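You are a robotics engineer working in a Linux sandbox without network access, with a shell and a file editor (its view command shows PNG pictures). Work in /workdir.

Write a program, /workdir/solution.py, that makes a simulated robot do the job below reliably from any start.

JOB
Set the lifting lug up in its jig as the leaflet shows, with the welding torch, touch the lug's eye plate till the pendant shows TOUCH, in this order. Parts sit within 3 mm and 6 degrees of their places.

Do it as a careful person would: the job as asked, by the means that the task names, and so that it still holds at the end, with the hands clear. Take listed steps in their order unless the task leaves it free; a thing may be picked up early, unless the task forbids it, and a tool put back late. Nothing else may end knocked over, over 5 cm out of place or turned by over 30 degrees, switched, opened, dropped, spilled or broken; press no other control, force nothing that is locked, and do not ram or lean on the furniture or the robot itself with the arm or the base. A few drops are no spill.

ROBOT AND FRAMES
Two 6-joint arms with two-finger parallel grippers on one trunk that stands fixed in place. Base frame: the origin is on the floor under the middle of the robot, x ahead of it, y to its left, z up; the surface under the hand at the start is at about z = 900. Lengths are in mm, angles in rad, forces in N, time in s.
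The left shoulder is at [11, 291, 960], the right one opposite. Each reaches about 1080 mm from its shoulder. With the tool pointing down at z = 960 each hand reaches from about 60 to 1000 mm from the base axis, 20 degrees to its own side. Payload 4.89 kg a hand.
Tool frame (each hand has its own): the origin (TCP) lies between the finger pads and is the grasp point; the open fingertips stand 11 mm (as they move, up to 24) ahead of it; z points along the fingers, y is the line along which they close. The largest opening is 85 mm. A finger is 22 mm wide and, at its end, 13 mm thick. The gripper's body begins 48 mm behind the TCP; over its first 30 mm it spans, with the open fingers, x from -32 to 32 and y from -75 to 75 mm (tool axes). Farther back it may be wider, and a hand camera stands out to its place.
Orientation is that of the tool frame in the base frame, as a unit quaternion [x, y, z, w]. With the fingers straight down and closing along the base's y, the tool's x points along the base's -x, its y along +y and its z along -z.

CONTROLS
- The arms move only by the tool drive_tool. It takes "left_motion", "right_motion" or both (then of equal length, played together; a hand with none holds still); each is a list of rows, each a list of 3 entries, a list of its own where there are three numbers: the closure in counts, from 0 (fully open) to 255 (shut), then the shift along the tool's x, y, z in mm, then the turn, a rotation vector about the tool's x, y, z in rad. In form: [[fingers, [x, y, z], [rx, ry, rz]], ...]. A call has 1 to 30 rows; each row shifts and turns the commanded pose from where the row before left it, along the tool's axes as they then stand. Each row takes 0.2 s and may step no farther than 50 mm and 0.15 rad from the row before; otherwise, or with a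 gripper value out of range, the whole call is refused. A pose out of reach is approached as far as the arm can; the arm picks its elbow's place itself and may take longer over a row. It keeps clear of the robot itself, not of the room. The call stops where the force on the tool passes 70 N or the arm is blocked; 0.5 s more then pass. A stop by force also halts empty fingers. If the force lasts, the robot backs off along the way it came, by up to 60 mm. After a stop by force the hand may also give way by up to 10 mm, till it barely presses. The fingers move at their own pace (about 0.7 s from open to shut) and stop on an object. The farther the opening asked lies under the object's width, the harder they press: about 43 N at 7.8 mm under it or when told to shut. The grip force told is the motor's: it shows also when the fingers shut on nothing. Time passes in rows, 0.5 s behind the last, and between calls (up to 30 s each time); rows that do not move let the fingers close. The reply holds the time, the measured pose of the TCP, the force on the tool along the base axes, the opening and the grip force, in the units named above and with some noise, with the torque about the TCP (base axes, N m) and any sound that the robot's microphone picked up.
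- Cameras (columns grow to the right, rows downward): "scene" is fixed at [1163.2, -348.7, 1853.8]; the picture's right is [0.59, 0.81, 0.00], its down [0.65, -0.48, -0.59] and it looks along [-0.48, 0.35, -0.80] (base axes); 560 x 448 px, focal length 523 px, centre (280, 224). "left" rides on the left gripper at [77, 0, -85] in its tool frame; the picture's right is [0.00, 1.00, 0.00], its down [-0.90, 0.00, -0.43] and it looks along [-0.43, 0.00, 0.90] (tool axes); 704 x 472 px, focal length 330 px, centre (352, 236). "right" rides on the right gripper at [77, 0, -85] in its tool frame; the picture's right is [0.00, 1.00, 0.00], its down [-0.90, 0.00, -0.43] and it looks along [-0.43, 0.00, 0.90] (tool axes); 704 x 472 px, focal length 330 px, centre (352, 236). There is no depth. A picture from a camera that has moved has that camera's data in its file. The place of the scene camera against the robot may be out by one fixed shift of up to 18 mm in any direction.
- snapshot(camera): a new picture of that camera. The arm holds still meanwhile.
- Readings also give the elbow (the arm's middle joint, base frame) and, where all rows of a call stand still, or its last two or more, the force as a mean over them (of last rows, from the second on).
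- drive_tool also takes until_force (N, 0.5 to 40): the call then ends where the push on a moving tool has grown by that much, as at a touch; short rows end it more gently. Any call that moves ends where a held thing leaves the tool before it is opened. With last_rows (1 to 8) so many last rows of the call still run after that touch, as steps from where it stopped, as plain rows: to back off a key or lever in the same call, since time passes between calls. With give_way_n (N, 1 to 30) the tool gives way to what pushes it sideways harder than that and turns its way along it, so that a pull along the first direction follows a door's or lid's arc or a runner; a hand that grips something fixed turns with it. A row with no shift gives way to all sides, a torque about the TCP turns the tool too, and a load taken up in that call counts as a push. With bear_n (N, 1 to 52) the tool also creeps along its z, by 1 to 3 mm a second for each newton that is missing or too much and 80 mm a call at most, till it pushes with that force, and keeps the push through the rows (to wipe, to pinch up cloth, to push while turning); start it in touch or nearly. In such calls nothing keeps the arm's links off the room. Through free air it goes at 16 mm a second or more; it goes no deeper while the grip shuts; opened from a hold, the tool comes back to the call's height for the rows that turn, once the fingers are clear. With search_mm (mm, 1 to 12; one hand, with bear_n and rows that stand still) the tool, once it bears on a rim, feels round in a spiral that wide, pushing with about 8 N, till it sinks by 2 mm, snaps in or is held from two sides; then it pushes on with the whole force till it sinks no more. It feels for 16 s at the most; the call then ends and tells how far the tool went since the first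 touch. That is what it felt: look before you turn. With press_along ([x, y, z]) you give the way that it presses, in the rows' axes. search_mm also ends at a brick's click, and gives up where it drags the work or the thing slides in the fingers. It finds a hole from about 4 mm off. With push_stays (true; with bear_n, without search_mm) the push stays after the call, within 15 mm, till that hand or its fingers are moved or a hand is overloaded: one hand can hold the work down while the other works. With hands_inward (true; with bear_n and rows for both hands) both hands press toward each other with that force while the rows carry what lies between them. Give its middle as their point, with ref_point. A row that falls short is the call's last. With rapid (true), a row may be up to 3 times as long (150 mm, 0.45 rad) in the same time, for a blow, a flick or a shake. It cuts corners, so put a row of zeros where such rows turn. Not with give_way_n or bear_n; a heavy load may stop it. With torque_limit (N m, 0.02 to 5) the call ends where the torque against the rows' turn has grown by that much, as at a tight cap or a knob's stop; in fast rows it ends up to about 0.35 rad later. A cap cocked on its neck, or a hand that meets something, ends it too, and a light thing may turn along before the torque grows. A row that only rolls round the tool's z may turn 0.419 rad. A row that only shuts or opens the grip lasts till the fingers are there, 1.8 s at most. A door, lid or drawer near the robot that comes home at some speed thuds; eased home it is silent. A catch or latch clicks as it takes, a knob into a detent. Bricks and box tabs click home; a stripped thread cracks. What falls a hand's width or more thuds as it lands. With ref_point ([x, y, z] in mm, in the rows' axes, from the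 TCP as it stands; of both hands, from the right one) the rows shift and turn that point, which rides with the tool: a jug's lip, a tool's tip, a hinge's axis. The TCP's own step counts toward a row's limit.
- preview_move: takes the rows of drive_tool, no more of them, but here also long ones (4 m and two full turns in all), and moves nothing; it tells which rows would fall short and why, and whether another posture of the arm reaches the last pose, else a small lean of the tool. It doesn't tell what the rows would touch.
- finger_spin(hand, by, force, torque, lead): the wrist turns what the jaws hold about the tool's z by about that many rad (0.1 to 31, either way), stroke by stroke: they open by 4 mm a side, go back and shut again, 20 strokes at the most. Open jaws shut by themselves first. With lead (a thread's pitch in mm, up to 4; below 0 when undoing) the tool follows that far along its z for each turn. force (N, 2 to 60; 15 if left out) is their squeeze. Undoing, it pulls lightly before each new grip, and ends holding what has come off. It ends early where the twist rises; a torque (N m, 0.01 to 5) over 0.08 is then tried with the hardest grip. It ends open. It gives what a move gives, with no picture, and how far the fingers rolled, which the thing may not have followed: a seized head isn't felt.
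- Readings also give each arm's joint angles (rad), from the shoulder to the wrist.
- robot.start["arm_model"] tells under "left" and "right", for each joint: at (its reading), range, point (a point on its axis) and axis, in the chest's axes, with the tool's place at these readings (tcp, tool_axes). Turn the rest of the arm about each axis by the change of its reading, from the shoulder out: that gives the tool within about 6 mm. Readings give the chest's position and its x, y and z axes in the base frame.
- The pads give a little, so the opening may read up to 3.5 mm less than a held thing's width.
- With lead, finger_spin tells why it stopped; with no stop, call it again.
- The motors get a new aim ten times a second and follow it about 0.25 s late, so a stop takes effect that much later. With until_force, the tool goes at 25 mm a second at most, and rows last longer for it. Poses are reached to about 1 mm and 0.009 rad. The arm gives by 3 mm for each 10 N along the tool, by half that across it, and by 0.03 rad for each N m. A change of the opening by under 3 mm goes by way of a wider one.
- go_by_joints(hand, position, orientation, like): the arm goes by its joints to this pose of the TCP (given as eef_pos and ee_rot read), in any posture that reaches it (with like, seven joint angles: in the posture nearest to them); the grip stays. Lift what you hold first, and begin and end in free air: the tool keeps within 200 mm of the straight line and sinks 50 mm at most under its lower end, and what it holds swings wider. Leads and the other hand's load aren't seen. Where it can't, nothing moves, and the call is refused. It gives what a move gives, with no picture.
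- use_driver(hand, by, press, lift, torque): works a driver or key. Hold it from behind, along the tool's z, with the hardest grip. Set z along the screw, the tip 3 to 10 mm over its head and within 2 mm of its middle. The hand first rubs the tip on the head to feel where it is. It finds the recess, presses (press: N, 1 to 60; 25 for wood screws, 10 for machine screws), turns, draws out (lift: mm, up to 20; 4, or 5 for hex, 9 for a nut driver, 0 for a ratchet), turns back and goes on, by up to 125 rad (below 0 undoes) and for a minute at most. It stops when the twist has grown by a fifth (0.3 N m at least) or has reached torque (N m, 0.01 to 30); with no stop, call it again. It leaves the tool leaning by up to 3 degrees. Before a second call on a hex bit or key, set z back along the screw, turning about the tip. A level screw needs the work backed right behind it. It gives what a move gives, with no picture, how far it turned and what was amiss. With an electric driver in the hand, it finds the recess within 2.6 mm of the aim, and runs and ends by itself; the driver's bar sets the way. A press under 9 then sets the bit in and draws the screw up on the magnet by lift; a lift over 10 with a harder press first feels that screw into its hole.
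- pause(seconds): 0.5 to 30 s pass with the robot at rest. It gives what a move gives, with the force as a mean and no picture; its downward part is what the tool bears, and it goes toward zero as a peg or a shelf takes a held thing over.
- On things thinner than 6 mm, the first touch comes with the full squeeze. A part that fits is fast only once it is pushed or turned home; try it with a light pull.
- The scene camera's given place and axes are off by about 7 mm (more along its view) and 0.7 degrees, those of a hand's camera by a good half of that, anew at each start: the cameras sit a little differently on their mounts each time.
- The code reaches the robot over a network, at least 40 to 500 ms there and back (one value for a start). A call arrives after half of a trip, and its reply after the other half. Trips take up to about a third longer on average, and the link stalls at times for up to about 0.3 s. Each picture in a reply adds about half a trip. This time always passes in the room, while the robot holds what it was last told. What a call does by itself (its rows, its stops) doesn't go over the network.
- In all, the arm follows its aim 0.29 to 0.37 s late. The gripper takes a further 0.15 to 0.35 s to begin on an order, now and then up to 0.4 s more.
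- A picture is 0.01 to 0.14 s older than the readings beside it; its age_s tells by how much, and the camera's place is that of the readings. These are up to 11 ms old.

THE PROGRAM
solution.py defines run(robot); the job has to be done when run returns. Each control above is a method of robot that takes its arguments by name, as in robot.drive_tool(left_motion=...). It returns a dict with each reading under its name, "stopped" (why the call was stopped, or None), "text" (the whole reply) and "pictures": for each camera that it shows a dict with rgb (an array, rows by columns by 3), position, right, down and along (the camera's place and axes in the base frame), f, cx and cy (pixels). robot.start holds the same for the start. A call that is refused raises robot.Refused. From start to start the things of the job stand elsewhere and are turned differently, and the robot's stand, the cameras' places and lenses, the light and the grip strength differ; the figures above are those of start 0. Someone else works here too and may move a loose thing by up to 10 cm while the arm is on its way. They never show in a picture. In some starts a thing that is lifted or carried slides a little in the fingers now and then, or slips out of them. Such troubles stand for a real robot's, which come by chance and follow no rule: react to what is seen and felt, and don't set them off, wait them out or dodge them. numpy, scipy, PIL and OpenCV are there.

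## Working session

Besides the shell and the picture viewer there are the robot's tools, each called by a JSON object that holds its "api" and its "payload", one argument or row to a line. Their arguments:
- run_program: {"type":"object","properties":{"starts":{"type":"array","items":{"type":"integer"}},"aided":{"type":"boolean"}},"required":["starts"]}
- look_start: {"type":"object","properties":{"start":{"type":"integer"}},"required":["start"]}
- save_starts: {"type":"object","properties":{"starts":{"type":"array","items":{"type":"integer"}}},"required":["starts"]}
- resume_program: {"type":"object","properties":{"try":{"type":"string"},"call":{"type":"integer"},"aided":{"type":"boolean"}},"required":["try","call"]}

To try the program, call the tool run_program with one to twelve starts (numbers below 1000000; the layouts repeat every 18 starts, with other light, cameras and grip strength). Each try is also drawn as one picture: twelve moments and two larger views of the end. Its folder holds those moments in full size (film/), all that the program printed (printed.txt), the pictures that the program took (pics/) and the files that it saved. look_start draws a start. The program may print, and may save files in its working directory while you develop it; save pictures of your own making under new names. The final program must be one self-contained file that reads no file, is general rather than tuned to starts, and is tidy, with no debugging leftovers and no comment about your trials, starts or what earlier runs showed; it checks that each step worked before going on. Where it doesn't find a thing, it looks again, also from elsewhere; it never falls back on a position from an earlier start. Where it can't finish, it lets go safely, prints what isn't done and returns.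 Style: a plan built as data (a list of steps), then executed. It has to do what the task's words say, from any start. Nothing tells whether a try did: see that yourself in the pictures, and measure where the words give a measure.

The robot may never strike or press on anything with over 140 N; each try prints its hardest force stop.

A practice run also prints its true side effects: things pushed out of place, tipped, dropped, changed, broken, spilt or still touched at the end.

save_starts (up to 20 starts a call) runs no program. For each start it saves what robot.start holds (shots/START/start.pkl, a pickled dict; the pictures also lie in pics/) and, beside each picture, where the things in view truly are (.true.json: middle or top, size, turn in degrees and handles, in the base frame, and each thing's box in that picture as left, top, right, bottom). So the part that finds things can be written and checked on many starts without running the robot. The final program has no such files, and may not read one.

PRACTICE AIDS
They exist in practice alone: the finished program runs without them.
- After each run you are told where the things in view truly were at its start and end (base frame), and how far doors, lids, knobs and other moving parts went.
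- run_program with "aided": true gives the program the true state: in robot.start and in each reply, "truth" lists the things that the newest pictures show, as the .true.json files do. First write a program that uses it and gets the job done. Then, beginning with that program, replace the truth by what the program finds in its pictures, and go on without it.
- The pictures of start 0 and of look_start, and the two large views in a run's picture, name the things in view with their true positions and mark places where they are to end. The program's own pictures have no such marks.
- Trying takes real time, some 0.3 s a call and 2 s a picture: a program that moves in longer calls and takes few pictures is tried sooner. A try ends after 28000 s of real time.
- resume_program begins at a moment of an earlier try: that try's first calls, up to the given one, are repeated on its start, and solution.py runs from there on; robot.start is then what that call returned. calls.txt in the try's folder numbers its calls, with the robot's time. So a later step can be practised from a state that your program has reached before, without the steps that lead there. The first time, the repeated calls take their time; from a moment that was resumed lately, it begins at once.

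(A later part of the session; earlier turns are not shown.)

```bash
cd /workdir; ls; ls dev; wc -l dev/p*.py; cat dev/build.sh; cat dev/x_slip.py; cat dev/dbg.py
```

```text
dev
pics
runs
shots
solution.py
start0
arm.py
build.sh
cal0.py
cal1.py
dbg.py
drops.py
ds.py
ed.py
exp_handover.py
holds.py
lib0.py
lib1.py
lost0.py
lost1.py
lost2.py
lost3.py
lost4.py
meas.py
mk.sh
mock.py
mont.py
p1_geo.py
p2_vision.py
p3_motion.py
p4_cell.py
p5_steps.py
p6_torch.py
p7_plan.py
plan_t.py
plan_t2.py
plan_t3.py
resume.sh
rv.py
vt.py
x18.npy
x5.npy
x6.npy
x_drops.py
x_slip.py
   247 dev/p1_geo.py
   399 dev/p2_vision.py
   256 dev/p3_motion.py
   323 dev/p4_cell.py
   444 dev/p5_steps.py
   251 dev/p6_torch.py
    36 dev/p7_plan.py
    14 dev/plan_t.py
    36 dev/plan_t2.py
    28 dev/plan_t3.py
  2034 total
#!/bin/bash
# build.sh [final]: joins the parts into solution.py, with the debug wrapper unless "final"
cd /workdir; cat dev/p[1-7]_*.py > solution.py
[ "$1" = final ] || cat dev/dbg.py $1 >> solution.py
python3 -m py_compile solution.py && rm -rf __pycache__
# dev hook: opens the fingers once, somewhere on the carry of some parts (starts 1000..1999) or of the torch (2000..2999)
import os, re
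_m = re.search(r'start(\d+)', os.getcwd()); _start = int(_m.group(1)) if _m else -1
_rng = np.random.default_rng(_start + 5)
_todo = {0: ['eye plate', 'inner gusset'], 1: ['inner gusset', 'pin'], 2: ['eye plate', 'outer gusset'], 3: ['pad', 'outer gusset']}[_start % 4] if 1000 <= _start < 2000 else []
_bring = bring
def bring(cell, place):
    hand = cell.right
    if hand.load.name in _todo:
        _todo.remove(hand.load.name)
        poses = [hand.pose]
        for P in hand.route(place()): poses += hand.line(poses[-1], P, 30, 7.5)[1:]
        steps = [untwist(inv(a) @ b) for a, b in zip(poses, poses[1:])]
        k = max(1, int(_rng.uniform(0.05, 1) * len(steps)))
        hand.drive(steps[:k] + [np.zeros(6)])
        LOG('STAGED DROP', hand.load.name, hand.held[:3, 3])
        cell.lost_at = put(hand.held, hand.load.shape.middle); hand.open(hand.width + 12)
        raise Dropped('staged drop')
    _bring(cell, place)
if _todo: PLAN[:] = PLAN[:max(i for i, s in enumerate(PLAN) if s.goal in _todo) + 1]
_torch = [_start % 4] if 2000 <= _start < 3000 else []
_measure = measure_torch
def measure_torch(hand, views):
    _measure(hand, views); _C['mt'] = _C.get('mt', 0) + 1
    if _torch and _C['mt'] == (1, 3, 4, 5)[_torch[0]]:
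        _torch.clear(); LOG('STAGED DROP torch', hand.side, hand.held[:3, 3]); hand.open(70)
        raise Dropped('staged drop')


# ======== debug wrapper (dev only)
import pickle, time, builtins, traceback
np.set_printoptions(precision=1, suppress=True, linewidth=200)
_log = open('log.txt', 'w'); _C = {}
def LOG(*a):
    builtins.print(*a, file=_log, flush=True)
def print(*a):
    LOG('##', *a)
    if not str(a[0]).startswith('done'): builtins.print(*a)
_N = {id(v): k for k, v in globals().copy().items() if isinstance(v, Shape)}
def _d(T): v = untwist(T); return np.r_[v[:3], np.degrees(v[3:])]
def _w(T): return f"{T[:3,3]} y{heading(T[:3,0]):.1f} t{np.degrees(np.arccos(np.clip(abs(T[2,2]),0,1))):.1f}"
_fit, _find, _look, _call = fit, find, Hand.look, Cell.call
_quiet = [0]
def fit(shape, T, views, *a, **k):
    R, s = _fit(shape, T, views, *a, **k)
    if not _quiet[0]: _C['s'] = s
    if not _quiet[0]: LOG(f"  fit {_N.get(id(shape))} v{[v.n for v in views]} {s:.2f} d{_d(inv(T)@R)} -> {_w(R)}")
    return R, s
def find(kind, views, *a, **k):
    _quiet[0] += 1; t = time.time(); r = _find(kind, views, *a, **k); _quiet[0] -= 1
    LOG(f"  find {_N.get(id(kind.shape))} v{[v.n for v in views]} {[round(float(s),2) for _,s in r]} {_w(r[0][0]) if r else ''} {time.time()-t:.1f}s"); return r
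def _lookw(self):
    v = _look(self); c = self.cell; v.n = _C['pic'] = _C.get('pic', 0) + 1; r = _C['reply']
    tr = r.get('truth') or []
    pickle.dump(dict(picture=r['pictures'][self.side], side=self.side, mount=self.mount.copy(), truth=tr, hands=[(h.width, h.pose) for h in (c.right, c.left)],
                     poses=dict(c.poses), load=[h.load and (_N[id(h.load.shape)], h.load.pose) for h in (c.right, c.left)], level=c.level), open(f'v{v.n:03d}.pkl', 'wb'))
    for t in tr:
        if t['name'] in ('lug jig', 'slotted pad', 'eye plate', 'locating pin', 'parts board', 'welding torch', 'torch nozzle', 'leaflet', 'control pendant'):
            s = (t['centre'], t['yaw'], t['tilt'])
            if _C.get(t['name'], s) != s: LOG('   TRUE', t['name'], *s)
            _C[t['name']] = s
    g = sorted((t['centre'], t['yaw'], t['tilt']) for t in tr if t['name'] == 'gusset')
    _C.setdefault('g', []); new = [x for x in g if x not in _C['g']]; _C['g'] += new
    if new: LOG('   TRUE gusset', new)
    LOG(f" look {v.n} {self.side} call {_C['n']}"); return v
Hand.look = _lookw
def _callw(self, control, **a):
    r = _call(self, control, **a); _C['n'] = _C.get('n', 0) + 1; _C['reply'] = r
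    if control != 'snapshot':
        _C['last'] = f"c{_C['n']} t{r.get('time')} {_w(self.right.pose)} w{self.right.width} rows {len(a.get('right_motion', []))}"
        h = self.left if 'left_motion' in a else self.right
        o = {k: v for k, v in a.items() if 'motion' not in k and k != 'press_along'}
        if o or r['stopped'] or r.get('sound'):
            LOG(f" c{_C['n']} t{r.get('time')} {h.side[0]} {_w(h.pose)} F{h.force} w{h.width} {o} {(r['stopped'] or '')[:110]} {r.get('sound') or ''}")
    return r
Cell.call = _callw
def _wrap(owner, name, show):
    f = getattr(owner, name) if owner else globals()[name]
    def g(*a, **k):
        t = time.time(); r = f(*a, **k); s = show(r, *a)
        if s: LOG(f"  {name}: {s}" + (f" ({time.time()-t:.0f}s)" if time.time() - t > 8 else ''))
        return r
    setattr(owner, name, g) if owner else globals().__setitem__(name, g)
_wrap(Hand, 'settle', lambda r, h, T, *a: f"{_d(inv(T)@h.pose)}" if apart(T, h.pose)[0] > 1.0 else '')
_wrap(Hand, 'shut', lambda r, h: f"w{h.width} F{h.force}")
_wrap(None, 'choose_grasp', lambda r, c, n, *a: f"{n} {_d(r.pose@pose(pitch=180))} cost {r.cost:.2f}" if r else 'NONE')
_wrap(None, 'choose_pinch', lambda r, c, n, l, s: f"{n} slot {s} " + (f"w{r.width}/{r.opening} slant {slant(l@r.pose):.0f} {_d(r.pose)} cost {r.cost:.2f}" if r else 'NONE'))
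_wrap(Hand, 'hemmed_in', lambda r, *a: str(r))
_wrap(None, 'feel_in', lambda r, h, s, *a: f"{r} {_d(inv(s)@h.held)}")
_wrap(Cell, 'changed_places', lambda r, *a: f"{len(r)} {r[:4].tolist()}")
_wrap(Hand, 'sidestep', lambda r, h: _w(h.pose))
_wrap(None, 'shows_touch', lambda r, c: f"{r} tip in eye {put(inv(c.poses['eye plate']), put(c.left.held, WIRE_TIP)) - [0, 0, 48]}")
_wrap(None, 'choose_spot', lambda r, *a: _w(r))
_wrap(None, 'stand_in_slot', lambda r, c, *a: f"{r} {_w(c.right.held)}")
_wrap(Cell, 'examine', lambda r, c, n, *a: f"{r} {_w(c.poses[n]) if r else ''}")
def _hush(name, show):
    f = globals()[name]
    def g(*a, **k):
        _quiet[0] += 1; t = time.time()
        try: r = f(*a, **k)
        finally: _quiet[0] -= 1
        if not _quiet[0]: LOG(f"  {name}: {show(r, *a)} ({time.time()-t:.0f}s)")
        return r
    globals()[name] = g
_hush('rummage', lambda r, s, a, v, *_: f"v{[x.n for x in v]} " + ' '.join(f"{q:.2f}{put(T,s.middle).round()}" for T, q in r[:4]))
_hush('refine', lambda r, s, T, v, *_: f"v{[x.n for x in v]} {r[1]:.2f} d{_d(inv(T)@r[0])} mid {put(r[0],s.middle)}")
_wrap(None, 'choose_pin_grasp', lambda r, c, n, *a: f"{n:.1f} {_d(r[0].pose@pose(pitch=180))} roll {r[1]}" if r else 'NONE')
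_wrap(None, 'choose_sweep', lambda r, c, n: f"{n} in jig {put(inv(c.poses['jig'])@c.poses[n], SHAPES[n].middle)} " + (f"{_w(r[0])} -> {r[1][:3,3]}" if r else 'NONE'))
_wrap(None, 'press_pin_home', lambda r, c: 'done')
_wrap(Cell, 'check_lug', lambda r, c, *a: f"{c.seated} pin gap {pin_gap(c, c.poses['pin']):.1f}" if 'pin' in c.seated else '')
_wrap(None, 'push_pin', lambda r, c, e: f"{r} end {e:.1f} gap {pin_gap(c, c.right.held):.1f}")
_wrap(None, 'choose_touch', lambda r, c, *a: f"{Rotation.from_matrix(r[0][:3,:3]).as_euler('ZYX',True)} tip {put(r[0],WIRE_TIP)} n {r[1]*100}")
_wrap(None, 'measure_torch', lambda r, h, *a: f"{h.side} tip {put(h.held,WIRE_TIP)} hold {_d(h.load.pose@pose(pitch=180))} F{h.force} M{np.array(h.reading('moment'))*10}")
_wrap(None, 'calibrate', lambda r, s, *a: f"{len(s)} mount {_d(twist(s[0][0].mount))} level {r[2,3]:.1f}")
_best = best_fit
def best_fit(shape, guesses, views, *a, **k):
    _quiet[0] += 1; R, s = _best(shape, guesses, views, *a, **k); _quiet[0] -= 1
    if not _quiet[0] and R is not None and (shape is TORCH or s > _C.get('s', 0) or len(guesses) not in (2, 4, 7)): LOG(f"  best {_N.get(id(shape))} v{[v.n for v in views]} {s:.2f} d{_d(inv(guesses[0])@R)} -> {_w(R)}")
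    return R, s
_Cinit = Cell.__init__
def _init(self, robot):
    _Cinit(self, robot)
    if 'RESUME' in globals():
        s = pickle.loads(RESUME); _C['n'] = s.pop('n')
        for h, (m, cl, ld) in zip((self.right, self.left), s.pop('hands')):
            h.mount[:] = m; h.closure = cl; h.load = ld and Load(globals()[ld[0]], *ld[1:])
        self.right.sightings = [None] * 12; self.__dict__.update(s)
Cell.__init__ = _init
def _step(st):
    def f(c, *a):
        LOG(f"## {st.goal} call {_C.get('n')} t{c.readings['time']} cpu{time.process_time():.0f}")
        pickle.dump(dict(poses=c.poses, seated=c.seated, reached=c.reached, grid=c.grid, torch_home=c.torch_home, lost_at=c.lost_at, handover=c.handover, n=_C.get('n'),
            hands=[(h.mount, h.closure, h.load and (_N[id(h.load.shape)], *h.load[1:])) for h in (c.right, c.left)]), open(f"state{_C.get('n', 0):03d}.pkl", 'wb'))
        try: st.action(c, *a)
        except Failed: raise
        except Exception: LOG('BUG', traceback.format_exc()); builtins.print('BUG', traceback.format_exc()[-300:]); raise
    return st._replace(action=f)
PLAN[:] = map(_step, PLAN)
_wrap(None, 'insert', lambda r, c, s, *a: f"{r} {_d(inv(s)@c.right.pose@c.right.load.pose)}")
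_run = run
def run(robot):
    t = time.time()
    try: _run(robot)
    except Exception: LOG(traceback.format_exc()); builtins.print(traceback.format_exc()[-600:])
    builtins.print('calls', _C.get('n'), 'pics', _C.get('pic'), 'real', round(time.time() - t), 'cpu', round(time.process_time()))
```

```bash
cd /workdir; cat dev/p5_steps.py
```

```text
# ---------------------------------------------------------------- steps: setting up the lug

HOVER = 85
FINGERTIPS = box((-11, 11), (-1, 1), (1,))
PARKED, CLEAR = pointing((330, 560, 1350), 0), pointing((400, -250, 1250), 0)
# Gaps between the pin's head and the eye plate: with its tip clear of the plate, and held by the post.
PIN_CLEAR, PIN_HELD = 83, 21


def survey(cell):
    """Calibrates the right camera and finds what stands on the bench."""
    for hand in (cell.left, cell.right):
        hand.go(shifted(hand.pose, UP * max(0, 1330 - hand.pose[2, 3])))
    cell.left.look()
    cell.left.go(PARKED)
    views = []
    for outlook in OUTLOOKS:
        views.append(cell.overview(*outlook))
        if len(views) < 3:
            continue
        cell.grid = calibrate(cell.right.sightings)
        for view, (name, kind) in itertools.product(views if len(views) == 3 else views[-1:], KINDS.items()):
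            if name not in cell.poses:
                found = find(kind, [view, *(v for v in views if v is not view)], cell.level)
                cell.poses.update({name: T for T, score in found[:1] if score > kind.good})
        missing = [name for name in KINDS if name not in cell.poses and name != "steel angle"]
        if not missing:
            break
    if set(missing) - {"pad"}:
        raise Failed("not found: " + ", ".join(missing))
    cell.lost_at = cell.poses["board"][:3, 3]
    for name, nth in (("eye plate", 0), ("inner gusset", 0), ("outer gusset", 1), ("pin", 0)):
        cell.poses[name] = cell.poses["board"] @ PARTS[name].rests[nth]
    cell.remember("bench", views[:3])
    cell.check_lug()


def room_to_take(cell, name, g, lies):
    """The room for a grasp on a part that lies so; less where such a grasp has failed before."""
    T, room = lies @ g.pose, 3
    if slant(T) > STEEPEST or put(T, FINGERTIPS * [1, g.width / 2, finger_reach(g.width)])[:, 2].min() < cell.level - 1:
        return -99
    way = [(T, g.width), *((back(T, d), g.opening) for d in (0, 30, 60)), (shifted(T, 30 * UP), g.width)]
    for P, width in way:
        if room > -1:
            room = min(room, cell.room(P, width, name))
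    return min(room, 2) - 0.7 * sum(np.hypot(*apart(T, P)) < 12 for P in cell.missed)


def choose_grasp(cell, name):
    """The grasp that leaves the most room both where the part lies and where it goes, or None."""
    part, best = PARTS[name], (-4, None)
    for g in sorted(part.grasps, key=lambda g: g.cost):
        if 2 - g.cost <= best[0]:
            break
        room = room_to_take(cell, name, g, cell.poses[name])
        if room > -1 and room - g.cost > best[0]:
            merit = min(room, choose_seat(cell, name, g.pose, g.width)[0]) - g.cost
            best = max(best, (merit, g), key=lambda b: b[0])
    return best[1]


def choose_seat(cell, name, tool, width):
    """The way round in which a part goes in best with the tool so placed on it, and the room for that."""
    seats = [cell.lug @ seat for seat in PARTS[name].seats]
    return max(((min(cell.room(shifted(S @ tool, UP * d), width + 8, name) for d in (0, 25)), S) for S in seats),
               key=lambda s: s[0])


def choose_slot(cell, name, tool, width):
    """The free slot of the board that takes the part deepest with the tool so placed on it, and how far
    the part then stands proud; or None."""
    for proud, rest in itertools.product(np.arange(0, PARTS[name].slot - 3, 2), cell.free_rests(name)):
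        T = shifted(rest @ tool, UP * proud)
        way = (T, shifted(T, 25 * UP), shifted(T, 50 * UP), back(T, 40))
        if all(cell.room(P, width + 8, name) > 0 for P in way):
            return rest, proud
    return None


def choose_pinch(cell, name, lies, for_slot):
    """The best way to pinch a part that lies so, if asked such that it can go into a slot; or None."""
    best = (-9, None)
    for g in pinches(name):
        merit = -g.cost - slant(lies @ g.pose) / 60
        if merit + 1.5 <= best[0] or for_slot and slant(g.pose) > STEEPEST:
            continue
        room = min(1.5, room_to_take(cell, name, g, lies))
        if room > -0.5 and merit + room > best[0]:
            slot = choose_slot(cell, name, g.pose, g.width) if for_slot else (None, 0)
            if slot:
                best = max(best, (merit + room - slot[1] / 8, g), key=lambda b: b[0])
    return best[1]


def choose_spot(cell, name, tool, width):
    """The part's pose just over a free spot of the bench, from which it comes to lie flat and handy."""
    part, board = PARTS[name], cell.poses["board"][:3, 3]
    spots = board + prism(list(itertools.product(range(60, 241, 20), range(-100, 201, 20))), 2, 0)
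    free = np.min([shape.distance(put(inv(T), spots + 5 * UP)) for shape, T in cell.things(name)[:-1]], axis=0)
    spot, options = spots[free.argmax()], []
    for flat in (shifted(attitude, spot) for attitude in part.flat):
        T = righted(flat @ tool, 40) @ inv(tool)
        T = shifted(T, UP * (cell.level + 1 - put(T, part.shape.skin)[:, 2].min()))
        for rise in (0, 3, 6, 12):
            if apart(T, flat)[1] < 65 and cell.room(shifted(T @ tool, rise * UP), width + 20, name) > 0:
                options.append((apart(T, flat)[1] + 3 * rise + apart(T @ tool, cell.right.pose)[1] / 50, T, flat))
                break
    for _, T, flat in sorted(options, key=lambda o: o[0]):
        if not part.slot or choose_pinch(cell, name, flat, True):
            return T
    raise Failed(f"there is no place to lay the {name} down")


def ways_out(cell, name):
    """The headings and lengths of the free slides that bring a lying part more into the open, the best first."""
    shape, lies, things = SHAPES[name], cell.poses[name], cell.things(name)
    middle, sunk, ways = put(lies, shape.middle), min(0, clearance([(shape, lies)], things)), []
    distances = lambda by: [s.distance(put(inv(T), [middle + by]))[0] for s, T in things[:-1]]
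    for yaw in heading(things[np.argmin(distances(0))][1][:3, 0]) + np.arange(0, 360, 45):
        ahead = pose(yaw=yaw)[:3, 0]
        free = lambda d: clearance([(shape, shifted(lies, d * ahead + UP))], things) > sunk - 1.5
        for length in itertools.takewhile(free, range(5, 46, 5)):
            gain = sum(min(distances(length * ahead + up * UP)) - min(distances(up * UP)) for up in (15, 45))
            if length % 15 == 0 and gain > 6 and (middle + length * ahead)[0] > 330:
                ways.append((gain, yaw, length))
    return [way[1:] for way in sorted(ways, reverse=True)[:6]]


def choose_sweep(cell, name):
    """The tool poses between which the shut fingers push a lying part into the open; or None."""
    part, lies = [(SHAPES[name], cell.poses[name])], cell.poses[name]
    for yaw, length in ways_out(cell, name):
        frame, best = pose(*put(lies, SHAPES[name].middle), yaw), (0, None)
        x, _, z = put(inv(frame) @ lies, SHAPES[name].skin).T
        for lean, turn, height, aside in itertools.product(
                (0, 30, -30), range(0, 360, 90), np.linspace(z.min() + 1.5, z.max() - 1.5, 6), np.arange(-18, 19, 1.5)):
            at = lambda d: back(frame @ pose(x.min() - 14 + d, aside, height, 0, -lean) @ pointing((0, 0, 0), turn),
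                                finger_reach(0))
            merit = 3 - abs(lean) / 40 - abs(aside) / 30 - sum(np.hypot(*apart(at(0), P)) < 8 for P in cell.missed)
            if merit <= best[0] or cell.room(at(0), 0) < 0.5:
                continue
            overlap = -min(clearance([(gripper(0), at(d))], part) for d in (10, 16, 22))
            way = [*map(at, range(0, length + 11, 5)), *(back(at(d), up) for d in (0, length + 10) for up in (25, 50))]
            for T in way:
                if (merit := min(merit, overlap - 1 - abs(lean) / 40 - abs(aside) / 30)) > best[0]:
                    merit = min(merit, 2 * cell.room(T, 0, name))
            best = max(best, (merit, (at(0), at(length + 10))), key=lambda b: b[0])
        if best[1]:
            return best[1]
    return None


def sweep(cell, name, start, end):
    """Pushes a lying part with the shut fingers."""
    hand = cell.right
    cell.missed.append(start)
    hand.closure = SHUT
    hand.travel(back(start, 70))
    hand.settle(back(start, 50), 1)
    if not hand.move(back(start, 3), step=4, until_force=4):
        hand.settle(start)
        hand.move(end, step=2, until_force=6)
        cell.poses[name] = shifted(cell.poses[name], 0.8 * (hand.pose - start)[:3, 3])
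        hand.move(between(hand.pose, start, 0.06))
    withdraw(hand)


def pick(cell, name, g):
    """Shuts on a thing that has been located, unless it was moved meanwhile."""
    hand, T = cell.right, cell.poses[name] @ g.pose
    centred = pointing(g.pose[:3, 3] * [1, 0, 1], heading(-g.pose[:3, 0])) if g.opening == PAD_OPENING else g.pose
    cell.missed.append(T)
    hand.closure = hand.counts(g.opening)
    hand.travel(back(T, 60))
    if not cell.still_there(name, [hand.look()]):
        raise Failed(f"the {name} is no longer where it was")
    hand.settle(back(T, 32), 1.2)
    if hand.move(back(T, 3), step=5, until_force=5):
        hand.go(back(hand.pose, 60))
        raise Failed(f"something is in the way at the {name}")
    hand.settle(T)
    error = untwist(inv(hand.pose) @ T) * IN_FINGERS
    hand.grip(Load(SHAPES[name], twist(error) @ inv(centred), g.width, name))
    cell.missed.clear()
    del cell.poses[name]


def lift(hand):
    hand.go(shifted(hand.pose, 20 * UP), step=5)
    hand.go(shifted(hand.pose, 40 * UP), step=20)


def measure_hold(hand, view):
    """Finds how the held part sits in the fingers: it may have slid down, or swung if it is held by its edges."""
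    shape, held = hand.load.shape, hand.held
    slack = {PAD: (3, 2, 3, 5, 6, 1), PIN: (3, 0.5, 3, 0, 5, 0.5)}.get(shape, (0.7, 0.5, 3, 0.5, 2, 0.5))
    guesses = [shifted(held, -slide * UP) for slide in range(3, 22, 3)]
    if pinched := shape in (EYE, GUSSET) and hand.width > 15:
        slack = (1, 0.7, 1, 1.5, 1, 1)
        guesses += hunt(shape, held, [view], hand.pose @ pose(z=20), (1.5, 0.5, 1.5, 1, 12, 1))
    T, score = fit(shape, held, [view], slack, reaches=FAR if shape in (PAD, PIN) else NEAR)
    moved, likelier = best_fit(shape, guesses, [view], slack, reaches=NEAR)
    if likelier > max(score + 0.03, 0.6):
        hand.note_hold(moved)
    elif score > 0.6 and (pinched or shape in (PAD, PIN) or (held - T)[2, 3] > 3):
        hand.note_hold(T)


def bring(cell, place):
    """Carries the held part to the tool pose that place() gives, and checks the hold and the jig from there."""
    hand = cell.right
    for _ in range(3):
        hand.travel(place())
        view = hand.look()
        measure_hold(hand, view)
        if cell.still_there("jig", [view], [(hand.load.shape, hand.held)]):
            return
        cell.check_lug()
    raise Failed("the jig does not stay where it is")


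def feel_in(hand, seat, depth, proud=0):
    """Lowers the held part from just over its seat, feeling round for the opening; tells whether it went in."""
    height, down = lambda: (hand.held - seat)[2, 3], -UP @ hand.pose[:3, :3]
    hand.drive([np.r_[down, 0, 0, 0]] * int(height() - proud + 3), until_force=4)
    for radius in (3, 6, 0):
        if height() < proud + 1.5:
            return True
        engaged = height() > depth - 2 and hand.hemmed_in(seat[:3, 1])
        if engaged or height() < depth - 2:
            hand.press(-UP, 8)
        if engaged or height() < min(5 + proud, depth - 4):
            return True
        if radius:
            hand.rest(bear_n=8, search_mm=radius, press_along=down.tolist())
    return False


def insert(cell, seat, part):
    """Lowers the held part into its seat, with the hand close beside what stands there; tells whether it went home."""
    hand, depth = cell.right, part.depth
    above = lambda height, aside=0: hand.holding(seat @ pose(aside, 0, height))
    hand.settle(above(HOVER, part.berth), 2.0)
    if not hand.move(above(depth + 17, part.berth), step=5, until_force=4):
        for aside in (0, -1.2, 1.2, -0.6) if part.berth else (0,):
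            hand.settle(above(depth + 16, aside), 0.8)
            if not hand.move(above(depth + 3, aside), step=3, until_force=4):
                hand.settle(above(depth + 3), 0.7)
                break
    return abs(inv(seat) @ hand.held)[0, 3] < 2.5 and feel_in(hand, seat, depth)


def let_go(cell, name, opening):
    cell.poses[name] = cell.right.held
    cell.right.open(opening)


def withdraw(hand):
    hand.go(back(hand.pose, 40), step=8)
    hand.go(shifted(hand.pose, UP * 40))
    hand.closure = 0


def stand_in_slot(cell, name):
    """Lowers the held part into a slot of the board; tells whether it went in."""
    hand, depth = cell.right, PARTS[name].slot
    choose = lambda: choose_slot(cell, name, inv(hand.load.pose), hand.width)
    if slot := choose():
        hand.travel(hand.holding(slot[0] @ pose(z=50)))
        measure_hold(hand, hand.look())
    if not (slot and (slot := choose())):
        return False
    rest, proud = slot
    above = lambda height: hand.holding(rest @ pose(z=height))
    hand.travel(above(50))
    if not hand.move(above(depth + 6), step=4, until_force=3):
        hand.settle(above(depth + 4), 0.6)
    if feel_in(hand, rest, depth, proud):
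        return True
    hand.go(above(50), step=10)
    return False


def set_down(cell, name):
    """Stands the held part in a slot of the board, or else lays it on a free spot of the bench."""
    hand = cell.right
    if not (slotted := stand_in_slot(cell, name)):
        T = hand.holding(choose_spot(cell, name, inv(hand.load.pose), hand.width))
        hand.travel(shifted(T, 50 * UP))
        hand.move(T, step=3, until_force=3)
    let_go(cell, name, hand.width + (8 if slotted else 20))
    withdraw(hand)


def loosen(cell, name):
    """Makes a start on a part that lies awkwardly: pinches it, pushes it into the open, or takes out the part
    that was set in last. Tells whether one of these can be done."""
    lies = cell.poses[name]
    if not (g := PARTS[name].slot and choose_pinch(cell, name, lies, True) or choose_pinch(cell, name, lies, False)):
        if stroke := choose_sweep(cell, name):
            sweep(cell, name, *stroke)
            return True
        if len(cell.seated) < 2 or apart(lies, cell.lug)[0] > 90 or not (g := choose_grasp(cell, cell.seated[-1])):
            return False
        name = cell.seated.pop()
    pick(cell, name, g)
    lift(cell.right)
    return True


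def ready(cell, name, choose):
    """Finds a part and gives the grasp that choose() picks for it; None if it sits in its place or is not yet due.
    A part that lies awkwardly, or did not go in as it was held, is set down anew first."""
    hand, earlier = cell.right, set(itertools.takewhile(name.__ne__, PARTS))
    if cell.left.load:
        put_torch_back(cell)
    for _ in range(6):
        if hand.load:
            set_down(cell, hand.load.name)
        cell.locate_part(name)
        if np.less(cell.off_seat(name), SEATED).all():
            cell.seated.append(name)
            return None
        cell.reached &= {"survey"}
        if chosen := choose():
            return chosen if earlier <= set(cell.seated) else None
        if not loosen(cell, name):
            cell.lost_at = cell.poses.pop(name)[:3, 3]
            break
    raise Failed(f"the {name} lies so that it cannot be taken")


def set_part(cell, name):
    """Takes a part and stands it in its seat."""
    hand, part = cell.right, PARTS[name]
    if not (g := ready(cell, name, lambda: choose_grasp(cell, name))):
        return
    pick(cell, name, g)
    lift(hand)
    seat = lambda: choose_seat(cell, name, inv(hand.load.pose), hand.width)[1]
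    for _ in range(2):
        bring(cell, lambda: hand.holding(seat() @ pose(part.berth, 0, HOVER)))
        if insert(cell, seat(), part):
            let_go(cell, name, hand.width + 10)
            withdraw(hand)
            cell.check_lug(name)
            return
        hand.go(shifted(hand.pose, UP * 60), step=10)
    raise Failed(f"the {name} did not go in")


def pin_at(cell, gap, roll=0):
    """The pin's pose with its head this far from the eye plate."""
    return cell.lug @ PARTS["pin"].seats[0] @ pose(-gap, roll=roll)


def pin_gap(cell, T):
    return -(inv(pin_at(cell, 0)) @ T)[0, 3]


def pin_stroke(cell, tool, start):
    """The smallest gap to which the pin can be pushed from this one, with the tool so placed on it."""
    gaps = np.linspace(start, 0, int(start / 2) + 2)
    return min(itertools.takewhile(lambda gap: cell.room(pin_at(cell, gap) @ tool, 36, "pin") > 0.5, gaps),
               default=np.inf)


def choose_pin_grasp(cell, start):
    """The simplest grasp and roll that bring the pin home, or else so far that the post holds it; or None."""
    begun, options = start < PIN_CLEAR, []
    for g, roll in sorted(itertools.product(PIN_GRASPS, PIN_ROLLS), key=lambda o: o[0].cost + abs(o[1]) / 40):
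        tool = pose(roll=roll) @ g.pose
        lies = pin_at(cell, start, roll) if begun else cell.poses["pin"]
        if cell.right.reaches(shifted(pin_at(cell, start) @ tool, HOVER * UP)) and room_to_take(cell, "pin", g, lies) > 0:
            end = pin_stroke(cell, tool, start)
            if end == 0 and cell.right.route(back(lies @ g.pose, 60)):
                return g, roll, lies
            if 0 < end < min(PIN_HELD, start - 1):
                options.append((g, roll, lies))
    return options[0] if options else None


def pin_approach(cell):
    """The tool pose from which the held pin comes most freely before the eye plate."""
    hand = cell.right
    start = hand.holding(pin_at(cell, PIN_CLEAR))
    spots = [hand.holding(pin_at(cell, PIN_CLEAR) @ pose(*by)) for by in ((0, 0, 45), (0, 60, 25), (0, -60, 25))]
    furniture = [(SHAPES[name], cell.poses[name]) for name in FURNITURE if name in cell.poses]
    room = lambda T: min(hand.gap(P, furniture, enough=20) for P in (T, between(T, start, 0.5), shifted(T, 50 * UP)))
    return max((T for T in spots if hand.reaches(T) and hand.gap_to_other(T) > 25), key=room, default=spots[0])


def push_pin(cell, end):
    """Pushes the held pin along the bore up to this gap, giving way to what it meets."""
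    hand, along = cell.right, pin_at(cell, 0)[:3, 0]
    ahead = lambda: pin_gap(cell, hand.held) - end
    for _ in range(5):
        if ahead() > 5 and hand.move(shifted(hand.pose, along * ahead()), step=3, until_force=4) and ahead() > 5:
            hand.press(along, 5, 6)
    for _ in range(3):
        if 0.3 < ahead() < 5:
            hand.move(shifted(hand.pose, along * ahead()), step=1, until_force=4)


def press_pin_home(cell):
    """Slides the open fingers off the pin's head and presses it against the eye plate with their tips."""
    hand, home = cell.right, pin_at(cell, 0)
    at = lambda gap, T=hand.pose: shifted(T, -gap * home[:3, 0])
    touch = next(gap for gap in np.arange(10, 60, 0.5) if clearance([(gripper(8), at(gap))], [(PIN, home)]) > 0)
    if cell.room(at(touch + 8), 38, "pin") > 0:
        hand.go(at(touch + 8), step=8)
        hand.open(8)
        hand.move(at(touch - 1.5), step=0.7, until_force=4)
        hand.go(at(touch + 5), step=0.5)


def set_pin(cell):
    """Pushes the pin home, with a new grip on the way where the hand has too little room beside the jig."""
    hand, begun = cell.right, lambda: np.less(cell.off_seat("pin"), (35, 5)).all()
    start = lambda: pin_gap(cell, cell.poses["pin"]) if begun() else PIN_CLEAR
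    if not (chosen := ready(cell, "pin", lambda: choose_pin_grasp(cell, start()))):
        return
    loose = not begun()
    g, roll, cell.poses["pin"] = chosen
    pick(cell, "pin", g)
    hand.note_hold(hand.held @ pose(roll=-roll))
    if loose:
        lift(hand)
        bring(cell, lambda: pin_approach(cell))
        hand.go(hand.holding(pin_at(cell, PIN_CLEAR)), step=8)
        hand.settle(hand.holding(pin_at(cell, PIN_CLEAR - 1)), 0.5)
    push_pin(cell, min(pin_stroke(cell, inv(hand.load.pose), pin_gap(cell, hand.held) - 2), PIN_HELD))
    if pin_gap(cell, hand.held) > PIN_HELD + 2:
        hand.go(shifted(hand.pose, pin_at(cell, PIN_CLEAR)[:3, 3] - hand.held[:3, 3]), step=4)
        hand.go(pin_approach(cell), step=10)
        raise Failed("the pin did not go in")
    let_go(cell, "pin", 38)
    if pin_gap(cell, cell.poses["pin"]) < 5:
        press_pin_home(cell)
    withdraw(hand)
    cell.check_lug("pin")
```

```bash
cd /workdir; cat dev/p3_motion.py dev/p7_plan.py
```

```text
# ---------------------------------------------------------------- moving

SHUT = 255
LENS = pose(77, 0, -85)
STEEPEST = 58


class Dropped(Failed):
    """The held thing has left the fingers."""


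def pointing(point, yaw, lean=0.0, roll=0.0):
    """A tool pose with the fingers down, leaning toward the yaw's direction and rolled about it."""
    return pose(*point, yaw) @ pose(roll=-roll) @ pose(pitch=180 - lean)


def watching(point, distance, yaw, tilt):
    """The tool pose from which its camera sees the point above the fingers."""
    return pointing(point, yaw, tilt - 13) @ pose(pitch=-13) @ pose(z=-distance) @ pose(pitch=13) @ inv(LENS)


def back(T, distance):
    return T @ pose(z=-distance)


def slant(T):
    """The tool's angle from pointing straight down."""
    return np.degrees(np.arccos(np.clip(-T[2, 2], -1, 1)))


def righted(T, limit=0):
    """The tool pose turned toward pointing down, till it slants by this angle at most."""
    turn = unit(np.cross(T[:3, 2], -UP)) * np.radians(max(0, slant(T) - max(limit, 0)))
    return placed(twist(np.r_[0, 0, 0, turn]) @ T, T[:3, 3])


class Hand:
    """One arm with its gripper and camera."""

    def __init__(self, cell, side):
        self.cell, self.side = cell, side
        self.mirror = np.array([1.0, 1.0 if side == "right" else -1.0, 1.0])
        self.closure = self.counts(self.width)
        self.load = None
        self.mount, self.sightings = np.zeros(6), []

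    def reading(self, name):
        return self.cell.readings[f"{self.side}_{name}"]

    @property
    def pose(self):
        return twist(np.r_[self.reading("eef_pos"), Rotation.from_quat(self.reading("ee_rot")).as_rotvec()])

    @property
    def width(self):
        return self.reading("width")

    @property
    def force(self):
        return np.array(self.reading("contact_force"))

    @property
    def other(self):
        return self.cell.left if self is self.cell.right else self.cell.right

    @property
    def held(self):
        """Where the held thing is."""
        return self.pose @ self.load.pose

    def holding(self, T):
        """The tool pose that puts the held thing at T."""
        return T @ inv(self.load.pose)

    def note_hold(self, T):
        self.load = self.load._replace(pose=inv(self.pose) @ T)

    @staticmethod
    def counts(width):
        return int(np.clip(round(3 * (85 - width)), 0, SHUT))

    def posture(self, T):
        """For a tool pose: balls (middle, radius) that fill the arm, its stretch and its wrist's angle."""
        x, y, z = (T[:3, :3] * self.mirror[:, None] * self.mirror).T
        base, wrist = np.array([60.0, -420.0, 960.0]), T[:3, 3] * self.mirror - 242 * z
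        swing = heading(wrist - base) - np.degrees(np.arcsin(min(1, 134 / norm((wrist - base)[:2]))))
        out, side = pose(yaw=swing)[:3, :2].T
        link = unit(np.cross(z, side))
        forearm = wrist - 100 * link - 134 * side
        stretch = norm(forearm - base)
        rise = np.arctan2((forearm - base)[2], (forearm - base) @ out) + np.arccos(
            np.clip((stretch ** 2 + 425 ** 2 - 392 ** 2) / (850 * stretch), -1, 1))
        elbow = base + 425 * (np.cos(rise) * out + np.sin(rise) * UP)
        links = [(base + 138 * side, elbow + 138 * side, 58), (elbow, elbow + 150 * side, 62), (elbow, forearm, 46),
                 (forearm - 10 * side, forearm + 134 * side, 46), (wrist - 120 * link, wrist, 46),
                 (wrist - 25 * z, wrist + 110 * z, 44)]
        balls = np.vstack([np.c_[np.linspace(a, b, int(norm(b - a) / 30) + 2) * self.mirror,
                                 np.full(int(norm(b - a) / 30) + 2, r)] for a, b, r in links])
        return balls, stretch, self.mirror[1] * np.degrees(np.arctan2(-link @ y, -link @ x))

    def reaches(self, T):
        _, stretch, angle = self.posture(T)
        return 220 < stretch < 803 and abs(angle) < 171 and slant(T) < STEEPEST

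    def bulk(self, T):
        """Balls that fill the arm and the hand; the robot keeps a wider berth round the upper arm."""
        hand = np.array([[80, 0, -99, 30], [-44, 0, -108, 28], [0, 55, -50, 24], [0, -55, -50, 24],
                         [0, 55, -80, 24], [0, -55, -80, 24], [0, 0, -75, 38], [0, 0, -10, 28]], float)
        arm = self.posture(T)[0]
        arm[arm[:, 3] > 50, 3] += 25
        return np.vstack([arm, np.c_[put(T, hand[:, :3]), hand[:, 3]]])

    def gap(self, T, obstacles, width=None, load=None, enough=30.0):
        """The room between the arm at this pose, with what it holds, and the obstacles."""
        bodies = [(gripper(round(self.width if width is None else width)), T), (CAMERA_BODY, T)]
        if load:
            bodies.append((load.shape, T @ load.pose))
        balls = self.posture(T)[0]
        arm = [(shape.distance(put(inv(P), balls[:, :3])) - balls[:, 3]).min() for shape, P in obstacles]
        return clearance(bodies, obstacles, min([enough, *arm]))

    def gap_to_other(self, T, other_at=None):
        a, b = self.bulk(T), self.other.bulk(self.other.pose if other_at is None else other_at)
        return (norm(a[:, None, :3] - b[:, :3], axis=2) - a[:, 3:] - b[:, 3]).min()

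    def leeway(self, T):
        """The room at this pose from the things on the bench, the other arm and what that holds."""
        carried = [(self.other.load.shape, self.other.held)] if self.other.load else []
        return min(self.gap(T, self.cell.things() + carried, load=self.load), self.gap_to_other(T) - 15)

    def line(self, A, B, step, turn):
        """Poses along a straight line; the tool turns the way that keeps the wrist in its range."""
        angles = np.unwrap([self.posture(between(A, B, s))[2] for s in np.linspace(0, 1, 7)], period=360)
        extra = 360 * round((angles[-1] - self.posture(B)[2]) / 360)
        at = lambda s: between(A, B, s) @ pose(yaw=extra * s)
        angle = max(apart(at(s), at(s + 0.1))[1] for s in np.arange(10) / 10) * 10
        n = int(max(apart(A, B)[0] / step, angle / turn)) + 1
        return [at(s) for s in np.linspace(0, 1, n + 1)]

    def drive(self, steps, **options):
        """Plays these shifts and turns; tells whether something stopped them."""
        rows = [[self.closure, v[:3].tolist(), v[3:].tolist()] for v in steps]
        for first in range(0, len(rows), 30):
            reply = self.cell.call("drive_tool", **{self.side + "_motion": rows[first:first + 30]}, **options)
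            if self.load and self.width < self.load.width - max(3.5, 0.3 * self.load.width):
                self.cell.lost_at = put(self.held, self.load.shape.middle)
                self.open(self.load.width + 10)
                raise Dropped("the thing slipped out of the fingers")
            if reply["stopped"]:
                return True
        return False

    def rest(self, rows=3, **options):
        return self.drive(np.zeros((rows, 6)), **options)

    def press(self, direction, force, rows=10):
        """Pushes gently this way while giving way to all sides."""
        self.rest(rows, bear_n=force, give_way_n=1.5, press_along=(direction @ self.pose[:3, :3]).tolist())

    def hemmed_in(self, direction):
        """Whether the held thing, eased off what it stands on, meets something when moved a little this way."""
        eased = shifted(self.pose, 1.5 * UP)
        self.move(eased)
        met = self.move(shifted(eased, 3 * direction), step=0.5, until_force=2.5)
        self.move(eased)
        return met

    def move(self, *way, step=45.0, turn=7.5, **options):
        """Goes through these poses in straight lines; tells whether something stopped it."""
        poses = [self.pose]
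        for T in way:
            poses += self.line(poses[-1], T, step, turn)[1:]
        steps = [untwist(inv(a) @ b) for a, b in zip(poses, poses[1:])]
        return self.drive(steps + [np.zeros(6)] * 2, **options)

    def go(self, *way, **options):
        """Moves through free air."""
        if self.move(*way, **options) or apart(self.pose, way[-1])[0] > 20:
            raise Failed(f"the {self.side} arm did not get where it was sent")

    def settle(self, T, within=0.7):
        for _ in range(4):
            distance, angle = apart(self.pose, T)
            if distance < within and angle < 0.7 * within:
                break
            self.move(between(self.pose, T, 0.8))

    def passable(self, way, needed):
        """Whether the arm can go through these poses with this much room."""
        A = self.pose
        longest, steepest = max(808, self.posture(A)[1] + 0.5), max(STEEPEST, slant(A)) + 5
        poses = (P for a, b in zip([A, *way], way) for P in self.line(a, b, 20, 10)[1:])
        return all(self.posture(P)[1] < longest and slant(P) < steepest and self.leeway(P) > needed for P in poses)

    def route(self, T):
        """A free way to T, or None."""
        A = self.pose
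        needed = min(15, self.leeway(A) - 1, self.leeway(T) - 1)
        raised = lambda P, z: shifted(P, UP * max(0, z - P[2, 3]))
        aside = self.mirror * [400, -250, 1250]
        ways = [[raised(A, z), raised(T, z), T] for z in (0, 1050, 1110, 1200, 1300)]
        for z in (1110, 1250):
            up, over = raised(A, z), raised(T, z)
            ways += [[up, righted(up), righted(over), over, T], [up, raised(back(T, 70), z), back(T, 70), T],
                     [up, placed(righted(A), aside), placed(righted(T), aside), over, T]]
        detours = [shifted(P, by) for P in (T, A) for by in prism(circle(90, n=8), 2, 80)]
        ways += [[raised(A, via[2, 3] - 30), via, T] for via in detours if self.reaches(via)]
        return next((way for way in ways if self.passable(way, needed)), None)

    def sidestep(self):
        """Moves a little way toward where there is more room and the arm is less stretched."""
        A, needed = self.pose, self.leeway(self.pose) - 2
        ease = lambda T: self.leeway(T) + (min(self.gap_to_other(T), 120) - slant(T) - max(self.posture(T)[1], 760)) / 4
        shifts = [50 * unit(np.array(d)) for d in itertools.product((-1, 0, 1), (-1, 0, 1), (0, 1)) if any(d)]
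        spots = [shifted(P, by) for P in (A, righted(A, slant(A) - 12)) for by in shifts]
        for T in sorted(spots, key=ease, reverse=True):
            if self.passable([T], needed):
                self.move(T, step=15, until_force=10)
                return

    def travel(self, T):
        for _ in range(3):
            if way := self.route(T):
                self.go(*way, step=30 if self.load else 45)
                return
            self.sidestep()
        raise Failed(f"there is no free way for the {self.side} arm")

    def open(self, width):
        self.load, self.closure = None, self.counts(width)
        if self.rest(4):
            self.rest(4)

    def shut(self):
        self.closure = SHUT
        self.rest(5)

    def grip(self, load):
        """Shuts on a thing; opens again and backs off if it is not between the fingers."""
        opening = self.width
        self.shut()
        if abs(self.width - load.width) > 3:
            self.open(opening)
            self.go(back(self.pose, 50))
            raise Failed(f"the {self.side} hand did not catch hold")
        self.load = load._replace(width=self.width)

    def look(self):
        picture = self.cell.call("snapshot", camera=self.side)["pictures"][self.side]
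        hands = [(gripper(round(h.width)), h.pose) for h in (self.cell.right, self.cell.left)]
        view = View(picture, self.mount, hands)
        if len(self.sightings) < 12 and not self.load:
            self.sightings.append((view, bench_holes(view)))
        return view


# ---------------------------------------------------------------- the plan

# A step is done once its goal is reached: for a part, as long as it is seen to sit in its place.
Step = namedtuple("Step", "goal what action arguments")
PLAN = [
    Step("survey", "find the things on the bench", survey, ()),
    Step("pad", "set the pad on the dowels", set_part, ("pad",)),
    Step("eye plate", "stand the eye plate in the long slot", set_part, ("eye plate",)),
    Step("inner gusset", "stand a gusset between the eye plate and the post", set_part, ("inner gusset",)),
    Step("outer gusset", "stand a gusset on the other side", set_part, ("outer gusset",)),
    Step("pin", "push the pin through the eye plate and the post", set_pin, ()),
    Step("torch", "take the torch", take_torch, ()),
    Step("touch", "touch the eye plate till the pendant shows TOUCH", touch_eye_plate, ()),
    Step("torch back", "put the torch back", put_torch_back, ()),
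    Step("clear", "look the lug over and take the hands clear", finish, ()),
]
TRIES = 12


def run(robot):
    cell, tries = Cell(robot), Counter()
    while left_to_do := [step for step in PLAN if step.goal not in cell.achieved]:
        step = left_to_do[0]
        tries[step.goal] += 1
        if tries[step.goal] > TRIES:
            give_up(cell)
            print("not done:", "; ".join(step.what for step in left_to_do))
            return
        try:
            step.action(cell, *step.arguments)
            cell.reached |= {step.goal} - set(PARTS)
        except Exception as trouble:
            print(f"trouble ({step.what}): {trouble}")
    print("done")
```

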